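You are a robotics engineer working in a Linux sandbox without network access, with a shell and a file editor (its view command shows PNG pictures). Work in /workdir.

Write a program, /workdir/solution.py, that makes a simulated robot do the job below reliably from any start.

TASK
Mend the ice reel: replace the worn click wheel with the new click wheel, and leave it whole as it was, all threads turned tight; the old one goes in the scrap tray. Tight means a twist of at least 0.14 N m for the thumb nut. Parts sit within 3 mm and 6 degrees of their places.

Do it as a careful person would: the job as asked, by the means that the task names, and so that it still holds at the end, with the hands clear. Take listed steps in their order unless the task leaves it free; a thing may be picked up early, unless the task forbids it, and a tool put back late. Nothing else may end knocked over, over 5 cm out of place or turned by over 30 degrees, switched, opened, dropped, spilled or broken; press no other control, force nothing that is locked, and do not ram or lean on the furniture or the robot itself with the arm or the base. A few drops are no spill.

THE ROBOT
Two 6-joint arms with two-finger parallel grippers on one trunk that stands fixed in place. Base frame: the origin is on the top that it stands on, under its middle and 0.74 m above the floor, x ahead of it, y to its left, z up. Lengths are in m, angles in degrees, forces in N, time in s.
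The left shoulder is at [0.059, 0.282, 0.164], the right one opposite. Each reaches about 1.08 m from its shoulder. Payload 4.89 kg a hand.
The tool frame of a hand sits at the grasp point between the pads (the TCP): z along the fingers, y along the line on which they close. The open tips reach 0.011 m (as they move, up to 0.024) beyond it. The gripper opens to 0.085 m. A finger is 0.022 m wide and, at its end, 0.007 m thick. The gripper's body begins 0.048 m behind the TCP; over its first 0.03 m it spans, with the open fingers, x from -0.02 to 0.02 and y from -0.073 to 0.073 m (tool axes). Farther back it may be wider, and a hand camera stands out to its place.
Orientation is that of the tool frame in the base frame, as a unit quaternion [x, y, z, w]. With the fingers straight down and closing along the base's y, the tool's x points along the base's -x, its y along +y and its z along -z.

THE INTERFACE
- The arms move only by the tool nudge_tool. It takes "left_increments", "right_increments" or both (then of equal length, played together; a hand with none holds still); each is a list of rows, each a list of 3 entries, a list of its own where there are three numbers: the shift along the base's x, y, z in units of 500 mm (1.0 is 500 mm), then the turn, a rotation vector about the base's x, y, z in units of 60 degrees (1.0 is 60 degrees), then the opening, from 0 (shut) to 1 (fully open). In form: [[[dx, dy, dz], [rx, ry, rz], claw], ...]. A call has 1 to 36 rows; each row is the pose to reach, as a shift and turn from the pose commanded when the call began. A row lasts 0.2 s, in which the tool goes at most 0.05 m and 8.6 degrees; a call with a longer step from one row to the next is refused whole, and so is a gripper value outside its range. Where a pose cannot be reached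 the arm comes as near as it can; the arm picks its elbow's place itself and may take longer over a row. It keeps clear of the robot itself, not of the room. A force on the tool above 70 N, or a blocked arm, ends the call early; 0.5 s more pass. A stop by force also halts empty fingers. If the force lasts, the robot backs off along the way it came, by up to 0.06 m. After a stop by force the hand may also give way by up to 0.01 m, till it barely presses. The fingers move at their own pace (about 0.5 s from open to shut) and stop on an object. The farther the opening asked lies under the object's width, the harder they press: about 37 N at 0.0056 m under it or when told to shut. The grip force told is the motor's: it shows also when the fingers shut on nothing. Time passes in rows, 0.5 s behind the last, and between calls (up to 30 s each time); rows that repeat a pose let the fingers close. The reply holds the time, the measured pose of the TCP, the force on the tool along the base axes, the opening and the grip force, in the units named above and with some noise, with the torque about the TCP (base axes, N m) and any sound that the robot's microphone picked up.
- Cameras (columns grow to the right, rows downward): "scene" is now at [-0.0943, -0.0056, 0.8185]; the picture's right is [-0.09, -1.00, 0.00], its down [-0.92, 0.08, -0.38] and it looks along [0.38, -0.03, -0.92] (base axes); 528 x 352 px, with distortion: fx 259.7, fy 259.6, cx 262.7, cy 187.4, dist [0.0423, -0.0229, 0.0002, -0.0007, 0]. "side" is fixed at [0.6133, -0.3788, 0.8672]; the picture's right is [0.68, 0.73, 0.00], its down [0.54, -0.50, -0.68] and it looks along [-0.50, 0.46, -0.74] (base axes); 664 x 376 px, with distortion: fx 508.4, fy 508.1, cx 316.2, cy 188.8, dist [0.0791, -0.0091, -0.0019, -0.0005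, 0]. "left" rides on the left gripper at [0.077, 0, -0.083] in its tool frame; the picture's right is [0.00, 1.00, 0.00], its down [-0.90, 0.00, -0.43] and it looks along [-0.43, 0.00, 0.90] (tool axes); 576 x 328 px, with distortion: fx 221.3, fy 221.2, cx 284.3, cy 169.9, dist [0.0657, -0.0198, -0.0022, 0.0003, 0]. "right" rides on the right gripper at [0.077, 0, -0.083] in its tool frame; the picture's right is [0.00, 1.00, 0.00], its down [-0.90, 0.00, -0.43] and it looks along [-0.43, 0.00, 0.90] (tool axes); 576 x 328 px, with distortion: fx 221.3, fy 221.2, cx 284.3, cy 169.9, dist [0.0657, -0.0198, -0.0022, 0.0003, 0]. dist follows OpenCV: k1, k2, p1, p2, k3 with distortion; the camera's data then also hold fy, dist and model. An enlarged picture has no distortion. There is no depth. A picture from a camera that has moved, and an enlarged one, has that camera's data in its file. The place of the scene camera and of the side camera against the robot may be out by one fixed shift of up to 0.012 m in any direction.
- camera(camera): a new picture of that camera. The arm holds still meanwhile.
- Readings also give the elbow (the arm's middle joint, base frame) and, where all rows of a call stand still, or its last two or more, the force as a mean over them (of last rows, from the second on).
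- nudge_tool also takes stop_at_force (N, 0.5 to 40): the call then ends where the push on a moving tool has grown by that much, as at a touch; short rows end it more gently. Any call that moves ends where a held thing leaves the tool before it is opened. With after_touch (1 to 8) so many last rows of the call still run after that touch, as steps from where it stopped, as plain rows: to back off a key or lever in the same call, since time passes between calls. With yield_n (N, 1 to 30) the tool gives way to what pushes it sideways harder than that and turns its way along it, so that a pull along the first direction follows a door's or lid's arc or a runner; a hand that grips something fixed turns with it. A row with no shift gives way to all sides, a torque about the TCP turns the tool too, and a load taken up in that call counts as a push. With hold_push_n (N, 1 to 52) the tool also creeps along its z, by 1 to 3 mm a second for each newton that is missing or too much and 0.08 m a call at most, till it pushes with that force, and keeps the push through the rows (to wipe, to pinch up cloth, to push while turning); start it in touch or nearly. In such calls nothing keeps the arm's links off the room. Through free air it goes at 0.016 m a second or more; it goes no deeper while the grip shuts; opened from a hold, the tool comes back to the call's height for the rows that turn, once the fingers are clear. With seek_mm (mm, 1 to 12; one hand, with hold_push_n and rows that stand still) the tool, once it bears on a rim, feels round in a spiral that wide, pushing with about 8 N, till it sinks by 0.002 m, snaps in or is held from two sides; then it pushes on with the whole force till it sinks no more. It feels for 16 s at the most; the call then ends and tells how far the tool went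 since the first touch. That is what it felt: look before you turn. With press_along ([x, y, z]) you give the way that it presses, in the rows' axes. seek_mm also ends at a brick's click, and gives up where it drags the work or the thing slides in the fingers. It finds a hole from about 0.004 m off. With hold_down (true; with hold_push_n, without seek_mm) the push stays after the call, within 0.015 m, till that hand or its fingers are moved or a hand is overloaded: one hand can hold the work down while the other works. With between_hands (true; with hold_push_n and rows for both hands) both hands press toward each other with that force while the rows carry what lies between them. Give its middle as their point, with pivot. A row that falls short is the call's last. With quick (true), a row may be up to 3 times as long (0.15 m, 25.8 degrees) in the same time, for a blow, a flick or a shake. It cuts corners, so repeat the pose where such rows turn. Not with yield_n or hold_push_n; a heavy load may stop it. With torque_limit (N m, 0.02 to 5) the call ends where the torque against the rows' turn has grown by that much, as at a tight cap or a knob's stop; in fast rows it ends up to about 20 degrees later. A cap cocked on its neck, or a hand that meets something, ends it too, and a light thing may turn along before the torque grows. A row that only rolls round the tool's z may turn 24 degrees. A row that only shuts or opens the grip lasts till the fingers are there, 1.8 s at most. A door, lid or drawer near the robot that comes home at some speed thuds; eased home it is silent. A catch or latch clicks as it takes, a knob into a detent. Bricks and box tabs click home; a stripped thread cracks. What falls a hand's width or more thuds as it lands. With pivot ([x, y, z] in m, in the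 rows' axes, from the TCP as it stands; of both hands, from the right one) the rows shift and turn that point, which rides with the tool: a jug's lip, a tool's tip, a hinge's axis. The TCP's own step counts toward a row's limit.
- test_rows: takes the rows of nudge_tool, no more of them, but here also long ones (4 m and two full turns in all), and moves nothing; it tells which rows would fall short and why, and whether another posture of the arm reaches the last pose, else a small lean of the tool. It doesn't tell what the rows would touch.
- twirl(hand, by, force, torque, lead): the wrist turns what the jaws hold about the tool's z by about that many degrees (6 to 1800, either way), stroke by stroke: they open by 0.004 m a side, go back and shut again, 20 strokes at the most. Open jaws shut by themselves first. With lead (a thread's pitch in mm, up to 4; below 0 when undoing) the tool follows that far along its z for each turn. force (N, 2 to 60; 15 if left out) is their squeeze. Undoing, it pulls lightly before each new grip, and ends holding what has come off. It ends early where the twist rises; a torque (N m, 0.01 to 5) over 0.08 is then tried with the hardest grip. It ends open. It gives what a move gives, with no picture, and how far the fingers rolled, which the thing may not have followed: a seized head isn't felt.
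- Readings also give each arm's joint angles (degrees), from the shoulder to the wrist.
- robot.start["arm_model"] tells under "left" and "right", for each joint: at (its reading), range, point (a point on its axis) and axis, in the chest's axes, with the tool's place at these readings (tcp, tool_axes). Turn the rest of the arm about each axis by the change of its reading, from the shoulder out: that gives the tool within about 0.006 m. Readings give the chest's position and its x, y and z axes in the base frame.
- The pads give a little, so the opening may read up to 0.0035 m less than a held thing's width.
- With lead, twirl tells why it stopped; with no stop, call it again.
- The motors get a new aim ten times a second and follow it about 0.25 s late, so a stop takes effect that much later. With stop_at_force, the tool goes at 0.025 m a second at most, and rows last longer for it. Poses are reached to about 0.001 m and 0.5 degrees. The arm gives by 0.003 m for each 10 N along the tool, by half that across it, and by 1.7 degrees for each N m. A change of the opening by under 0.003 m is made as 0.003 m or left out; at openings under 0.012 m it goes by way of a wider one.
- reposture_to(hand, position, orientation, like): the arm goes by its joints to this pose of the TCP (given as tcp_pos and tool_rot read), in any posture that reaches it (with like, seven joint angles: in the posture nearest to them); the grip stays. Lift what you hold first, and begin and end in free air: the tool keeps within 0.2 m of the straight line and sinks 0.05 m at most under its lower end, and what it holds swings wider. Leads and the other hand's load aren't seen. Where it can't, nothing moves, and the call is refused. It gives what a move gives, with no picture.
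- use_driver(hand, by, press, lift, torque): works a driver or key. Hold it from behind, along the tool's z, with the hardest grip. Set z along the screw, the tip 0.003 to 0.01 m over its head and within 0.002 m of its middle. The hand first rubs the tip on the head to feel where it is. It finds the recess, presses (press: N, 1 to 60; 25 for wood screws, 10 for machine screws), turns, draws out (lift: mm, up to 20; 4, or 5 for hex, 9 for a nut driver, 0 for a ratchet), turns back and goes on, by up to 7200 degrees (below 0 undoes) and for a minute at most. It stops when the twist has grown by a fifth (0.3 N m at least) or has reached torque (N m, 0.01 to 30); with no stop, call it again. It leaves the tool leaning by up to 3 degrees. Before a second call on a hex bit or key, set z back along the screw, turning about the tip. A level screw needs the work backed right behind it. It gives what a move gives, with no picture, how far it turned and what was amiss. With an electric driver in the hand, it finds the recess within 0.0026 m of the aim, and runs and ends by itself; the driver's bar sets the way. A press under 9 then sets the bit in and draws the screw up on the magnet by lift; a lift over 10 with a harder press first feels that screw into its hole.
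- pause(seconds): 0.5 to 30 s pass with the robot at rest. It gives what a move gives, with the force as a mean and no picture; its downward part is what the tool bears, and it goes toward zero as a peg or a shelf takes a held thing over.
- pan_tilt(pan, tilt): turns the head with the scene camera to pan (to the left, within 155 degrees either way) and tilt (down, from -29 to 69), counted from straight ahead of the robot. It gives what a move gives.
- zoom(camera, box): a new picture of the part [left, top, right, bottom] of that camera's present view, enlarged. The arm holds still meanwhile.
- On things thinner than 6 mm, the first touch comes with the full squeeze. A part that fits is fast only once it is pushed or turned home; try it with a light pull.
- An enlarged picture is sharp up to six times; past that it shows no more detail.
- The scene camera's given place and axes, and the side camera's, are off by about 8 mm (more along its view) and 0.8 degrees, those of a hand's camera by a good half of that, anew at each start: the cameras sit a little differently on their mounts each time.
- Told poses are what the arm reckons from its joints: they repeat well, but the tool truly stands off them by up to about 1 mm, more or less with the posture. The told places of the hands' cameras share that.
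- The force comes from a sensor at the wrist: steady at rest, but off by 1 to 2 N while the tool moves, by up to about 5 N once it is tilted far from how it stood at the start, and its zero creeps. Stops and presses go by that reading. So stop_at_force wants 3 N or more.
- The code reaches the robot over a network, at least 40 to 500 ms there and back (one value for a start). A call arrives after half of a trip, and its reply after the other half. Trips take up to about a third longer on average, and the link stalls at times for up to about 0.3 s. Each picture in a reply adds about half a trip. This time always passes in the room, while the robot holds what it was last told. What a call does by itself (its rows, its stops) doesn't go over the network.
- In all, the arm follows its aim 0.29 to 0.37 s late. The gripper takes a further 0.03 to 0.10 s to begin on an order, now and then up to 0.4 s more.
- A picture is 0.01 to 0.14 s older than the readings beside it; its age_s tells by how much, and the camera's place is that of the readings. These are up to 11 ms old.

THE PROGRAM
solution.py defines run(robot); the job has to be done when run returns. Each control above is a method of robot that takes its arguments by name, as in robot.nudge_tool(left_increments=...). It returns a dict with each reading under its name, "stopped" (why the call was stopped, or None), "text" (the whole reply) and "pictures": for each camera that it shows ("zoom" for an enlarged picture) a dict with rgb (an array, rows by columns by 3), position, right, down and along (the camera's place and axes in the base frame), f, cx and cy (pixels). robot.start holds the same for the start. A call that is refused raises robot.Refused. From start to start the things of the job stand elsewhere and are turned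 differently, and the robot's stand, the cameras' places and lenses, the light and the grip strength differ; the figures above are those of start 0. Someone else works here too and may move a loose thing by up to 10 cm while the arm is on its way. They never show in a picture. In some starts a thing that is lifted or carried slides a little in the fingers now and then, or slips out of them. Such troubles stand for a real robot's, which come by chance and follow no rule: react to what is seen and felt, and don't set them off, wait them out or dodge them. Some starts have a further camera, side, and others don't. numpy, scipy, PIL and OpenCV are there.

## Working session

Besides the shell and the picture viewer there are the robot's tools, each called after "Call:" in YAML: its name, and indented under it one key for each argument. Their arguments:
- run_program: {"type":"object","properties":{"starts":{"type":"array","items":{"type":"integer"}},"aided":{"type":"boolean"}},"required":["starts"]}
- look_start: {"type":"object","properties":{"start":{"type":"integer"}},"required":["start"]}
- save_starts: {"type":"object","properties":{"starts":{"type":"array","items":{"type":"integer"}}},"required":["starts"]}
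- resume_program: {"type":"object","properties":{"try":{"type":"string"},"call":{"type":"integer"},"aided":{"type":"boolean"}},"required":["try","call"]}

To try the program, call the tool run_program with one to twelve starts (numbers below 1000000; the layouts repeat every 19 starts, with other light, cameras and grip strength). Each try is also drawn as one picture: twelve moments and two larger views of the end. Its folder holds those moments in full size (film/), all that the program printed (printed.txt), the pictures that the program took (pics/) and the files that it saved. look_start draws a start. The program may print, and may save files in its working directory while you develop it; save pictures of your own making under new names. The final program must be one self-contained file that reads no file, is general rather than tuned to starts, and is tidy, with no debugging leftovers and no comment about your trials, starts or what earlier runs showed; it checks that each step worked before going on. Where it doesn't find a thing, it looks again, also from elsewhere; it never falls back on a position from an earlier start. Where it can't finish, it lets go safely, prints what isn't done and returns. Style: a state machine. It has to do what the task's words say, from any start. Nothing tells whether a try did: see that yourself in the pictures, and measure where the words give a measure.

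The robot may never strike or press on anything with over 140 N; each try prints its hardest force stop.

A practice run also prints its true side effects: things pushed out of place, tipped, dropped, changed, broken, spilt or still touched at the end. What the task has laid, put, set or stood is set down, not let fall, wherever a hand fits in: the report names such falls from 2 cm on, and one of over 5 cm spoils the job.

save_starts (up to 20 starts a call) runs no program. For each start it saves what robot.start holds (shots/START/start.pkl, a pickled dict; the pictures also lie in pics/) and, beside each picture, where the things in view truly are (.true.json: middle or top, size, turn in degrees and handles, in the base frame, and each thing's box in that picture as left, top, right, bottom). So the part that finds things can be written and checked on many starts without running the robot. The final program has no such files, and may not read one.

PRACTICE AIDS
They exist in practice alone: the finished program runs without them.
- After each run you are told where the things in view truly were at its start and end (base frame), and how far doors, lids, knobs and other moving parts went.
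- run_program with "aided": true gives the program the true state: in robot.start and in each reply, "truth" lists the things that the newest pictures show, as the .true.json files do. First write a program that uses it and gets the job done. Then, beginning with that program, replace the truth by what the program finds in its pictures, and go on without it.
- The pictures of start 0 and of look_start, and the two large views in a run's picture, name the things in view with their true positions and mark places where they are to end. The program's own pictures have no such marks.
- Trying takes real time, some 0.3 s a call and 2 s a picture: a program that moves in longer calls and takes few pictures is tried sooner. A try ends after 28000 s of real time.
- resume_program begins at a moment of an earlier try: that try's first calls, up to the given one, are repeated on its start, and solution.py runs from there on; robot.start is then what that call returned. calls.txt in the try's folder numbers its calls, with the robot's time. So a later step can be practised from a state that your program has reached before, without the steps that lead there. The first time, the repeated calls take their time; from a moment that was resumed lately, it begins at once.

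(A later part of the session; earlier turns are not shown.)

```bash
cd /workdir && sed -n 1,380p src/e_job.py
```

```text
# ------------------------------------------------------------------------------------------------
# The job
# ------------------------------------------------------------------------------------------------

LOOKOUTS = ((0.30, -0.12, 0), (0.28, -0.12, 180), (0.34, -0.33, 0), (0.28, 0.14, 180),
            (0.30, 0.14, 0), (0.33, -0.33, 180), (0.24, -0.15, 90), (0.26, 0.05, -90))  # x, y, yaw
ROUND_THE_SPOOL = ((-135, 0.06, 0.21), (-135, 0, 0.135), (-45, 0, 0.135), (45, 0, 0.135),
                   (135, 0, 0.135), (135, -0.06, 0.21), (45, 0, 0.25))     # turn, aside, height
LEANS = (0, 10, -10, 18, -18, 26, -26)
GOOD_MATCH = 0.25
MOST_TILT = 3.5             # of a part that goes on the spindle
MOST_SPIN = 2.5             # of the spool, against how it was found
BETTER_MATCH = 0.04         # by which a picture tells that a part has slid in the fingers
SEAT_SLACK = 0.0045         # of a part's height on the spindle, as a picture tells it
NUT_SEAT_SLACK = 0.0025
AIM_TWIST = 0.21            # N m
TWIST_DOUBT = 0.03          # N m
TRIES = 20                  # for each step


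class State(enum.Enum):
    NEXT_STEP = enum.auto()
    SURVEY = enum.auto()
    CALIBRATE = enum.auto()
    LOCATE = enum.auto()
    UNSCREW = enum.auto()
    GRASP = enum.auto()
    DRAG = enum.auto()
    LIFT = enum.auto()
    SET_ASIDE = enum.auto()
    TURN_OVER = enum.auto()
    SCRAP = enum.auto()
    FIT = enum.auto()
    TURN_SPOOL = enum.auto()
    START_THREAD = enum.auto()
    TIGHTEN = enum.auto()
    INSPECT = enum.auto()
    RECOVER = enum.auto()
    GIVE_UP = enum.auto()
    DONE = enum.auto()


class Job:
    """The state machine. Each state is the method of its name, which gives the next state."""

    def __init__(self, robot):
        self.robot = robot
        readings = dict(robot.start)
        self.arms = [Arm(robot, readings, side) for side in ("right", "left")]
        self.arm = None                     # the one at work
        self.parts = self.nut, self.collar, self.spool, self.worn, self.new = make_parts()
        self.room = Room(self.parts)
        self.planner = Planner(self.arms, self.room)
        self.steps = [(self.nut, Place.TABLE), (self.collar, Place.TABLE),
                      (self.spool, Place.TABLE), (self.worn, Place.TRAY),
                      (self.new, Place.SPINDLE), (self.spool, Place.SPINDLE),
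                      (self.collar, Place.SPINDLE), (self.nut, Place.SPINDLE)]
        self.part, self.goal = self.steps[0]
        self.held = None                    # the held part's foot, in the tool frame
        self.grip_yaw = 0.0                 # the hand's yaw when it took that part
        self.twist = np.inf                 # what the nut was last tightened with
        self.tries = 0

    def run(self):
        state = State.NEXT_STEP
        while state is not State.DONE:
            try:
                state = getattr(self, state.name.lower())()
            except (Trouble, self.robot.Refused) as trouble:
                print(f"{state.name.lower()}: {trouble}")
                self.tries += 1
                if state is State.GIVE_UP:
                    return
                state = State.RECOVER if self.tries < TRIES + 4 else State.GIVE_UP

    # Getting about

    def travel(self, pose):
        waypoints = self.planner.route(self.arm, pose)
        if waypoints is None:
            raise Trouble("there is no clear way")
        self.arm.move(*waypoints)

    def approach(self, ranking, above):
        """Goes so far above the best ranked pose that the arm really reaches, and gives it."""
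        for _, pose in ranking[:30]:
            waypoints = self.planner.route(self.arm, at_height(pose, pose[2] + above), [pose])
            if waypoints is not None:
                self.arm.move(*waypoints)
                return pose
        raise Trouble("the place is out of reach")

    def employ(self, arm):
        """Makes this the arm at work, and swings the other one out of the way."""
        if arm is not self.arm:
            self.arm = None
            for other in self.arms:
                if other is not arm:
                    other.swing(-PARKED_AZIMUTH, PARKED_REACH, HIGH)
            arm.swing(30.0, PARKED_REACH, HIGH)
            self.arm = arm

    def on_axis(self, z):
        return np.array([*self.arm.axis[:2], z])

    def grips(self, arm):
        """The ranking of grips on the part at hand, where it is now."""
        part = self.part
        if part.place is Place.SPINDLE:
            return self.planner.grips(arm, part, np.array([*arm.axis[:2], part.foot[2]]))
        return self.planner.grips(arm, part, part.foot, LEANS)

    def seat_yaws(self, first_yaw=0.0):
        """The yaws at which the hand has room with the part at hand on its seat."""
        seat = self.on_axis(self.part.seat)
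        ranking = self.planner.grips(self.arm, self.part, seat, first_yaw=first_yaw)
        return np.array([pose[3] for _, pose in ranking])

    def best_arm(self):
        """The arm best placed for this step, or None. The one at work is favoured at first."""
        merits = {}
        for arm in self.arms:
            rankings = [self.grips(arm)]
            if rankings[0]:
                if self.goal is Place.TRAY:
                    rankings.append(self.planner.tray_poses(arm, self.part, usual_hold(self.part)))
                favour = (arm is self.arm) * (0.012 if self.tries < 8 else -0.03)
                merits[arm] = favour + min(r[0][0] if r else -0.1 for r in rankings)
        return max(merits, key=merits.get, default=None)

    # Finding

    def look_round(self):
        """The whole view, without the held part and the pictures on the leaflet."""
        view = self.arm.look()
        if self.room.leaflet is not None:
            view.hide(placed(leaflet_face([-1.03, 1.03], [-0.02, 1.02]), self.room.leaflet)[0])
        if self.held is not None:
            load = drum(self.held, self.part.radius + 0.002, -self.part.height)
            view.hide(self.arm.from_tool(load))
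        return view

    def lookouts(self, near=None):
        """Goes to one high place after the other, beginning over the place given."""
        places = [(x, y, z, yaw) for z in (HIGH, 0.24) for x, y, yaw in LOOKOUTS]
        if near is not None:
            yaws = self.arm.azimuth(near) + np.array([0, 120, -120])
            places[:0] = [(*near[:2], 0.26, yaw) for yaw in yaws]
        for *point, yaw in places:
            waypoints = self.planner.route(self.arm, self.arm.posed(np.array(point), yaw))
            if waypoints is not None:
                self.arm.move(*waypoints)
                yield

    def close_up(self, part, foot, within):
        return self.arm.look(foot + part.height * UP, part.radius + within + 0.006)

    def sight(self, part, near, within):
        """Looks closely for a loose part so far round a place, and notes where it lies."""
        near = at_height(near, TRAY_FLOOR if self.room.in_tray(near) else 0.0)
        view = self.close_up(part, near, within)
        poses = area(near[0] + spread(within, 2), near[1] + spread(within, 2), 0.0015)
        fits = [fit_part(view, part, foot, level(0.006))
                for foot in [near, *spot_discs(view, part, near[2], poses, 2)]]
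        fits = [fit for fit in fits if fit.match > GOOD_MATCH and has_tone(view, part, fit.foot)]
        if not fits:
            return False
        fit = max(fits, key=lambda fit: fit.match)
        part.foot, part.place = fit.foot, Place.TRAY if self.room.in_tray(fit.foot) else Place.TABLE
        if part is self.spool:
            self.note_knob(view, fit.foot)
        return True

    def note_knob(self, view, foot):
        knob = knob_heading(view, foot)
        if knob is not None:
            self.spool.spin = knob

    def scan(self, part, view):
        """Looks for a loose part in a whole view."""
        spots = area(TABLE_X, TABLE_Y, 0.003)
        spots = spots[self.room.distance(spots + 0.02 * UP, part, under_blank=True) > 0]
        return any(self.sight(part, foot, 0.006) for foot in spot_discs(view, part, 0.0, spots, 5))

    def on_spindle(self, part):
        """Looks, from straight above, whether a part is on the spindle, and notes how high."""
        low, high = part.seat - 0.002, SPINDLE_TOP + 0.002
        middle = self.on_axis((low + high) / 2)
        view = self.close_up(part, middle, (high - low) / 3 + 0.004)
        fit = fit_part(view, part, middle, slides((high - low) / 2 * UP) + level(0.0004))
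        if fit.match < GOOD_MATCH or not has_tone(view, part, fit.foot):
            return False
        seated = fit.foot[2] - part.seat < (NUT_SEAT_SLACK if part is self.nut else SEAT_SLACK)
        part.foot, part.place = self.on_axis(part.seat if seated else fit.foot[2]), Place.SPINDLE
        if part is self.spool:
            self.note_knob(view, fit.foot)
        return True

    def holding(self):
        return self.held is not None and self.arm.width > 2 * self.part.radius - 0.006

    def check_hold(self):
        """Measures how the part sits in the fingers. Gives that fit, or None if it is not level."""
        arm, part = self.arm, self.part
        if not self.holding():
            raise Trouble(f"the {part.name} is not in the fingers")
        foot = arm.from_tool(self.held)
        view = self.close_up(part, foot, 0.01)
        x, y, z = arm.rotation.as_matrix().T
        kept = fit_part(view, part, foot, slides(0.001 * x, 0.0005 * y, 0.001 * z) + turns(2 * y))
        slid = fit_part(view, part, foot, slides(0.01 * x, 0.0005 * y, 0.013 * z) + turns(20 * y))
        fit = slid if slid.match > kept.match + BETTER_MATCH else kept
        if fit.match < GOOD_MATCH or fit.tilt > MOST_TILT:
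            return None
        if fit is slid:
            self.held = arm.to_tool(fit.foot)
        return fit

    # Handling

    def take(self, foot):
        """Shuts the fingers on the part at hand, whose foot is there."""
        arm, part = self.arm, self.part
        held = arm.to_tool(foot) * [1, 0, 1]
        if abs(arm.set_opening(0.0) - 2 * part.radius) > 0.004:
            raise Trouble(f"the fingers did not shut on the {part.name}")
        self.held, self.grip_yaw, part.place = held, arm.pose[3], Place.HAND

    def let_go(self):
        """Opens the fingers round the held part, and rises to where it can be seen."""
        arm, part = self.arm, self.part
        part.foot, part.place, self.held = arm.from_tool(self.held), Place.UNKNOWN, None
        part.spin += arm.pose[3] - self.grip_yaw
        arm.set_opening(opening_for(part))
        arm.rise(arm.pose[2] + HOVER)

    def put_down(self, pose, floor):
        """Lowers the held part until it stands, lets go, and looks whether it lies there."""
        arm, part = self.arm, self.part
        if not arm.land(pose[2], 0.015, 0.025) or not self.holding():
            raise Trouble(f"the {part.name} was not felt to stand")
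        early = arm.tcp[2] - pose[2]
        if early > 0.03 or (early > 0.007 and self.check_hold()
                            and arm.from_tool(self.held)[2] > floor + 0.007):
            self.room.bumps.append(arm.tcp)
            raise Trouble(f"something is in the way of the {part.name}")
        self.let_go()
        if not self.sight(part, part.foot, 0.02):
            raise Trouble(f"the {part.name} is not where it was put")
        self.room.bumps.clear()

    def over_spindle(self, yaw):
        """Brings the held part just over the spindle, and measures how it is held."""
        self.travel(holding_at(self.arm, self.held, self.on_axis(SPINDLE_TOP + 0.018), yaw))
        return self.check_hold()

    def enter(self, yaw):
        """Lowers the held part's bore onto the end of the spindle; tells whether it slid on."""
        arm = self.arm
        pose = holding_at(arm, self.held, self.on_axis(SPINDLE_TOP), yaw)
        arm.move(at_height(pose, pose[2] + 0.005), speed=0.05)
        arm.settle()
        return not arm.feel(pose[2] - 0.01, 0.005, force=6.0 if self.part is self.nut else 10.0)

    def round_nut(self, turn=0.0):
        """The pose in which the fingers stand round the nut on the spindle."""
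        foot = self.on_axis(self.nut.foot[2])
        return holding_at(self.arm, usual_hold(self.nut), foot, self.arm.azimuth(foot) + turn)

    def reach_for_nut(self):
        """Looks how high the nut is on the spindle, and lowers the open fingers round it."""
        arm, nut = self.arm, self.nut
        arm.set_opening(opening_for(nut))
        self.travel(at_height(self.round_nut(), TRAVEL + 0.01))
        if not self.on_spindle(nut):
            nut.place = Place.UNKNOWN
            raise Trouble("the thumb nut does not show on the spindle")
        if arm.feel(self.round_nut()[2], 0.025):
            raise Trouble("the fingers met something on their way to the thumb nut")

    def twirl_nut(self, by, **limits):
        """Turns the nut by strokes, and keeps track of its height."""
        nut, way = self.nut, np.sign(by)
        self.arm.move(self.round_nut())
        reply = self.arm.twirl(by=by, lead=float(way * THREAD_PITCH_MM), force=25, **limits)
        descent = way * abs(reply["fingers rolled"]) / 360 * THREAD_PITCH_MM / 1000
        nut.foot[2] = np.clip(nut.foot[2] - descent, nut.seat, THREAD_START)
        return reply["stopped"]

    def is_done(self, part, goal):
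        if part.place is not goal or part.tilt:
            return False
        if part.fell and goal is not Place.TABLE and self.tries < 6:
            return False
        if goal is Place.SPINDLE and part is self.nut:
            return self.twist >= TIGHT + TWIST_DOUBT
        return goal is not Place.SPINDLE or part.foot[2] == part.seat

    # States

    def next_step(self):
        """Ticks off what is done, and chooses how to go on."""
        while self.steps and self.is_done(*self.steps[0]):
            self.steps.pop(0)
            self.tries = 0
        self.tries += 1
        if self.tries > TRIES:
            return State.GIVE_UP
        if self.arm is None:
            self.employ(self.arms[0])
        if self.room.rod is not None and any(arm.axis is None for arm in self.arms):
            return State.CALIBRATE
        if self.room.rod is None or self.room.tray is None or self.new.foot is None:
            return State.SURVEY
        if not self.steps:
            return State.INSPECT
        self.part, self.goal = self.steps[0]
        if self.part.place is Place.UNKNOWN:
            return State.LOCATE
        if self.part is self.nut and self.part.place is Place.SPINDLE:
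            return State.TIGHTEN if self.goal is Place.SPINDLE else State.UNSCREW
        return State.GRASP

    def survey(self):
        """Finds the leaflet and the rod; with a calibrated camera, the tray and new wheel too."""
        room, calibrated = self.room, self.arm.axis is not None
        leaflet = rod = None
        for _ in self.lookouts():
            if leaflet is None:
                leaflet = find_leaflet(self.arm.look())
                room.leaflet = room.leaflet if leaflet is None else leaflet
            view = self.look_round()
            rod = find_rod(view) if rod is None else rod
            if calibrated and room.tray is None:
                room.tray = find_tray(view)
            if calibrated and self.new.foot is None:
                self.scan(self.new, view)
            if rod is None or room.leaflet is None:
                continue
            if not calibrated:
                room.rod = rod
                for part in (self.nut, self.collar, self.spool, self.worn):
                    part.foot, part.place = at_height(rod, part.seat), Place.SPINDLE
                return State.NEXT_STEP
            if room.tray is not None and self.new.foot is not None:
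                room.rod[2] = rod[2]
                return State.NEXT_STEP
        self.tries += TRIES // 3
        raise Trouble("not all of the reel, its leaflet, the new wheel and the tray were found")

    def calibrate(self):
        """Sights the spool from all sides, for a camera's mount, the spindle and the knob."""
        self.employ(next(arm for arm in self.arms if arm.axis is None))
        arm, spool = self.arm, self.spool
        sightings, knobs = [], []
        for turn, aside, z in ROUND_THE_SPOOL:
            yaw = arm.azimuth(spool.foot) + turn
            pose = arm.posed(at_height(spool.foot + aside * heading(yaw + 90), z), yaw)
            if self.planner.clearance(arm, pose, FULL_OPENING) <= 0:
                continue
            if sightings:
                arm.move(pose)
            else:
                self.travel(pose)
            view = self.close_up(spool, spool.foot, 0.022)
            right, down, along = view.axes
            freedoms = slides(0.024 * right, 0.024 * down, 0.03 * along)
            fit = fit_part(view, spool, spool.foot, freedoms)
            if fit.match > GOOD_MATCH:
                sightings.append((view.picture, view.axes @ (fit.foot - view.position)))
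                view.hide(drum(fit.foot + spool.height * UP, 0.015, 0.027))     # collar and nut
                knobs.append(knob_heading(view, fit.foot))
        if len(sightings) < 5:
            raise Trouble("the spool was not seen from enough sides")
        mount, axis, misfit = solve_mount(sightings, spool.foot)
        if misfit > 0.0004:
            raise Trouble("the sightings of the spool do not agree")
        knobs = np.array([knob for knob in knobs if knob is not None])
```

```bash
cd /workdir && sed -n 381,710p src/e_job.py
```

```text
        if not len(knobs):
            raise Trouble("the crank knob was not seen")
        spool.spin = spool.home_spin = consensus(knobs, 3.0)
        arm.mount, arm.axis = mount, axis
        self.room.rod[:2] = axis[:2]
        for part in (self.nut, self.collar, spool, self.worn):
            part.foot[:2] = axis[:2]
        return State.NEXT_STEP

    def locate(self):
        """Looks for a part whose place is not known: on the spindle, then all over the table."""
        arm, part = self.arm, self.part
        arm.set_opening(FULL_OPENING)
        self.travel(arm.posed(self.on_axis(TRAVEL + 0.01), arm.azimuth(arm.axis) + 40 * self.tries))
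        if self.on_spindle(part):
            return State.NEXT_STEP
        for _ in self.lookouts(part.foot):
            if self.scan(part, self.look_round()):
                return State.NEXT_STEP
        self.tries += TRIES // 3
        raise Trouble(f"the {part.name} was not found")

    def unscrew(self):
        """Twirls the thumb nut off its thread."""
        self.reach_for_nut()
        self.twist = 0.0
        for _ in range(8):
            self.twirl_nut(-600)
            if self.arm.opening == 0:
                self.held, self.nut.place, self.nut.fell = usual_hold(self.nut), Place.HAND, False
                return State.LIFT
        raise Trouble("the thumb nut does not come off")

    def grasp(self):
        """Sights the part from just above, and takes it by its rim."""
        arm, part = self.best_arm(), self.part
        if arm is None:
            return State.DRAG
        self.employ(arm)
        ranking = self.grips(arm)
        if part in (self.spool, self.collar) and self.goal is Place.SPINDLE:
            yaws = self.seat_yaws() + part.spin - part.home_spin
            ranking.sort(key=lambda entry: not any(abs(wrap(yaws - entry[1][3])) < 8))
        arm.set_opening(opening_for(part))
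        pose = self.approach(ranking, HOVER)

        mounted = part.place is Place.SPINDLE
        before = self.on_axis(part.foot[2]) if mounted else part.foot
        if not (self.on_spindle(part) if mounted else self.sight(part, before, 0.025)):
            part.place = Place.UNKNOWN
            return State.NEXT_STEP
        if np.linalg.norm(part.foot - before) > 0.006:
            return State.NEXT_STEP
        pose[:3] += part.foot - before

        arm.move(at_height(pose, pose[2] + part.height + KNOB.height), speed=0.1)
        part.place = Place.UNKNOWN
        if arm.feel(pose[2], 0.02) and arm.tcp[2] > pose[2] + 0.002:
            raise Trouble(f"the fingers met something on their way to the {part.name}")
        self.take(part.foot)
        part.fell = False
        return State.LIFT

    def drag(self):
        """Where there is no room for a grip, presses on the part and draws it into the open."""
        part = self.part
        for arm in sorted(self.arms, key=lambda arm: arm is not self.arm):
            plan = None if part.place is Place.SPINDLE else self.planner.drag(arm, part)
            if plan is not None:
                break
        else:
            part.place = Place.UNKNOWN
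            self.tries += TRIES // 4
            raise Trouble(f"the fingers can't get at the {part.name}")
        pose, shift = plan
        self.employ(arm)
        arm.set_opening(0.0)
        self.approach([(0.0, pose)], 0.03)
        part.place = Place.UNKNOWN
        if arm.feel(pose[2] - 0.005, 0.01) and arm.tcp[2] < pose[2] + 0.004:
            arm.play(arm.steps([shifted(arm.pose, shift)], 0.004, 8.0), hold_push_n=6)
            part.foot = part.foot + shift
        arm.take_stock()
        arm.rise(TRAVEL)
        return State.NEXT_STEP

    def lift(self):
        """Draws the held part off the spindle or lifts it from the table."""
        arm, part = self.arm, self.part
        if np.linalg.norm((part.foot - arm.axis)[:2]) < 0.005:
            if arm.feel(SPINDLE_TOP + 0.004 + self.held[2], 0.02, force=30.0):
                raise Trouble(f"the {part.name} does not come off the spindle")
        else:
            shift = self.planner.way_out(arm, arm.pose, part, part.foot)
            if shift is not None and shift.any():
                arm.rise(arm.pose[2] + 0.002)
                arm.move(shifted(arm.pose, shift), speed=0.03)
            low = arm.pose[2]
            if arm.feel(low + 0.04, 0.025, force=8.0) and self.holding():
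                arm.feel(low - 0.005, 0.01)
                self.let_go()
                raise Trouble(f"the {part.name} is caught under something")
        if not self.holding():
            raise Trouble(f"the {part.name} did not come along")
        if part.tilt:
            return State.TURN_OVER
        if self.goal is Place.TRAY:
            return State.SCRAP
        if self.goal is Place.TABLE or abs(arm.pose[4]) > 5:
            return State.SET_ASIDE
        return State.START_THREAD if part is self.nut else State.FIT

    def set_aside(self):
        """Stands the held part on a free spot of the table."""
        lean = min(LEANS, key=lambda lean: abs(lean - self.arm.pose[4]))
        ranking = self.planner.free_poses(self.arm, self.part, self.held, lean)
        self.put_down(self.approach(ranking, 0.04), 0.0)
        return State.NEXT_STEP

    def turn_over(self):
        """Sets the held part on a free spot, and tips it by quarter turns until it lies flat."""
        arm, part = self.arm, self.part
        pose = self.approach(self.planner.free_poses(arm, part, self.held, arm.pose[4]), 0.04)
        if not arm.land(pose[2], 0.015, 0.025) or not self.holding():
            raise Trouble(f"the {part.name} was not felt to stand")
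        spot, yaw = at_height(arm.from_tool(self.held), 0.0), pose[3]
        tilt, part.tilt = part.tilt, 0.0
        while tilt:
            goal = 90 * np.sign(tilt) * (abs(tilt) > 135)
            first = FULL_LEANS[int(tilt > 0)]
            last = np.clip(first + goal - tilt, *FULL_LEANS)
            arm.set_opening(opening_for(part))
            arm.move(*[tipping(arm, part, spot, yaw, lean, tilt)
                       for lean in np.linspace(arm.pose[4], first, 5)], speed=0.05)
            self.take(spot)
            arm.move(*[tipping(arm, part, spot + 0.012 * UP, yaw, lean, tilt + lean - first)
                       for lean in np.linspace(first, last, 5)], speed=0.05)
            arm.feel(tipping(arm, part, spot, yaw, last, goal)[2], 0.008)
            self.held, tilt = arm.to_tool(spot), goal
        self.let_go()
        arm.move(arm.posed(at_height(spot, TRAVEL), yaw), speed=0.1)
        self.sight(part, spot, 0.03)
        return State.NEXT_STEP

    def scrap(self):
        """Lays the worn wheel in the tray, after a look at where the tray stands now."""
        room = self.room
        for _ in range(4):
            pose = self.approach(self.planner.tray_poses(self.arm, self.part, self.held), 0.13)
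            tray = find_tray(self.look_round())
            if tray is None:
                room.tray = None
                raise Trouble("the tray is not where it was")
            change, room.tray = tray - room.tray, tray
            if np.linalg.norm(change[:2]) < 0.005 and abs(wrap(change[2], 180)) < 6:
                self.arm.move(at_height(pose, pose[2] + 0.045))
                self.put_down(pose, TRAY_FLOOR)
                return State.NEXT_STEP
        raise Trouble("the tray was not seen twice in one place")

    def fit(self):
        """Slides the held part down the spindle to its seat, turned as it was."""
        arm, part, room = self.arm, self.part, self.room
        wanted = room.rod[2] if part.toothed else self.grip_yaw + part.home_spin - part.spin
        yaws = self.seat_yaws(wanted)
        if not len(yaws):
            raise Trouble("the hand has no room at the spindle")
        period = 180 if part.toothed else 360
        yaw = min(yaws, key=lambda yaw: round(abs(wrap(yaw - wanted, period))))
        fit = self.over_spindle(yaw)
        if fit is None:
            return State.SET_ASIDE
        if part.toothed:
            yaw += wrap(room.rod[2] + GAP_AT_PAWL - fit.spin, TOOTH_PITCH)

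        if not self.enter(yaw):
            arm.wriggle(8, 4)
        seat = part.seat + self.held[2]
        for _ in range(3):
            arm.land(seat, 0.005, 0.015)
            if arm.tcp[2] < seat + 0.004:
                break
            arm.wriggle(10, 2)
        else:
            raise Trouble(f"the {part.name} sticks on the spindle")
        self.let_go()
        arm.rise(TRAVEL)
        if not self.on_spindle(part):
            raise Trouble(f"the {part.name} does not show on the spindle")
        return State.TURN_SPOOL if part is self.collar else State.NEXT_STEP

    def turn_spool(self):
        """Looks at the crank knob, and turns the spool until that stands as it was found."""
        arm, spool, planner = self.arm, self.spool, self.planner
        foot, opening = self.on_axis(spool.seat), opening_for(spool)
        for _ in range(6):
            view = self.close_up(spool, foot, 0.012)
            rim = fit_part(view, spool, foot, slides(0.003 * UP) + level(0.001))
            self.note_knob(view, rim.foot)
            miss = wrap(spool.home_spin - spool.spin)
            if abs(miss) < MOST_SPIN:
                return State.NEXT_STEP
            turn = np.array([0, 0, 0, np.clip(miss, -50, 50), 0])
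            ranking = [(merit, pose) for merit, pose in planner.grips(arm, spool, foot)
                       if all(planner.clearance(arm, pose + share * turn, opening, spool) > 0
                              for share in (0.3, 0.7, 1.0))]
            arm.set_opening(opening)
            pose = self.approach(ranking, HOVER)
            if arm.feel(pose[2], 0.025):
                raise Trouble("the fingers met something on their way to the spool")
            arm.set_opening(0.0)
            arm.play(arm.steps([pose + turn], 0.01, 3.0), torque_limit=0.2)
            spool.spin += arm.pose[3] - pose[3]
            arm.set_opening(opening)
            arm.rise(TRAVEL)
        raise Trouble("the crank knob does not come to stand as it was found")

    def start_thread(self):
        """Sets the nut on the spindle, gives it half a turn, and tries it with a light pull."""
        arm, nut = self.arm, self.nut
        yaw = arm.azimuth(arm.axis) + 90
        for attempt in range(3):
            if self.over_spindle(yaw) is None:
                return State.SET_ASIDE
            self.enter(yaw)
            if attempt:
                arm.wriggle(6, 3)
            foot = arm.from_tool(self.held)
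            arm.play([holding_at(arm, self.held, foot, yaw - turn) for turn in range(8, 181, 8)],
                     hold_push_n=5, torque_limit=0.12)
            arm.take_stock()
            if arm.feel(arm.pose[2] + 0.005, 0.004):
                break
        else:
            raise Trouble("the thumb nut does not take its thread")
        self.let_go()
        nut.foot, nut.place = self.on_axis(THREAD_START), Place.SPINDLE
        return State.TIGHTEN

    def tighten(self):
        """Runs the nut down, then turns it on in small steps while measuring the twist."""
        arm, nut = self.arm, self.nut
        self.reach_for_nut()
        if not any(self.twirl_nut(720, torque=0.18) for _ in range(5)):
            return State.UNSCREW
        arm.move(self.round_nut(40))
        arm.settle()
        arm.play([arm.pose] * 6)
        slack = arm.read("torque")[2]
        arm.set_opening(0.0)
        twist = most = 0.0
        for _ in range(45):
            turn = 0.4 + 0.6 * (1 - max(twist, 0) / AIM_TWIST)
            arm.play([arm.pose - [0, 0, 0, turn, 0]] * 5)
            twist = arm.read("torque")[2] - slack
            most = max(most, twist)
            if most >= AIM_TWIST:
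                break
        arm.set_opening(opening_for(nut))
        arm.rise(TRAVEL + 0.01)
        if not self.on_spindle(nut):
            raise Trouble("the thumb nut does not show on the spindle")
        if nut.foot[2] != nut.seat and most >= TIGHT:
            print("The thumb nut binds before its seat, and comes off again.")
            return State.UNSCREW
        self.twist = most
        return State.NEXT_STEP

    def inspect(self):
        """Looks whether the worn wheel still lies in the tray, and takes the hand away."""
        room, worn = self.room, self.worn
        self.arm.set_opening(FULL_OPENING)
        for _ in self.lookouts(room.tray):
            view = self.look_round()
            tray = find_tray(view)
            if tray is not None:
                room.tray = tray
                if self.sight(worn, worn.foot, 0.02) or self.scan(worn, view):
                    break
        else:
            worn.place = Place.UNKNOWN
        if worn.place is not Place.TRAY:
            self.steps.append((worn, Place.TRAY))
            return State.NEXT_STEP
        self.arm.swing(10.0, PARKED_REACH, HIGH)
        print(f"The reel is mended, and its thumb nut is tight with {self.twist:.2f} N m.")
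        return State.DONE

    def recover(self):
        """After trouble: gets clear, and sets aside what the hand still holds."""
        arm = self.arm
        if arm is None:
            return State.NEXT_STEP
        arm.take_stock()
        if self.holding():
            arm.feel(max(arm.pose[2], TRAVEL), 0.02, force=25.0)
            if self.holding() and arm.from_tool(self.held)[2] > SPINDLE_TOP:
                return State.SET_ASIDE
        if self.held is not None:
            self.part.fell = not self.holding()
            self.let_go()
        elif arm.opening == 0:
            arm.set_opening(max(arm.width + 0.011, opening_for(self.part)))
        arm.rise(TRAVEL, speed=0.05)
        return State.NEXT_STEP

    def give_up(self):
        """Tells what is not done, sets down what the hand holds, and takes the hand away."""
        wording = {Place.TABLE: "set the {} aside", Place.TRAY: "put the {} in the scrap tray",
                   Place.SPINDLE: "fit the {} to the reel"}
        undone = [wording[goal].format(part.name) for part, goal in self.steps]
        if self.twist < TIGHT + TWIST_DOUBT:
            undone.append("tighten the thumb nut")
        print(f"Not done: {'; '.join(undone) or 'the last look at the work'}.")
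        if self.arm is not None:
            self.arm.take_stock()
            if self.holding():
                self.arm.feel(0.015, 0.025)
                self.let_go()
            self.arm.rise(0.25)
        return State.DONE


def run(robot):
    Job(robot).run()
```

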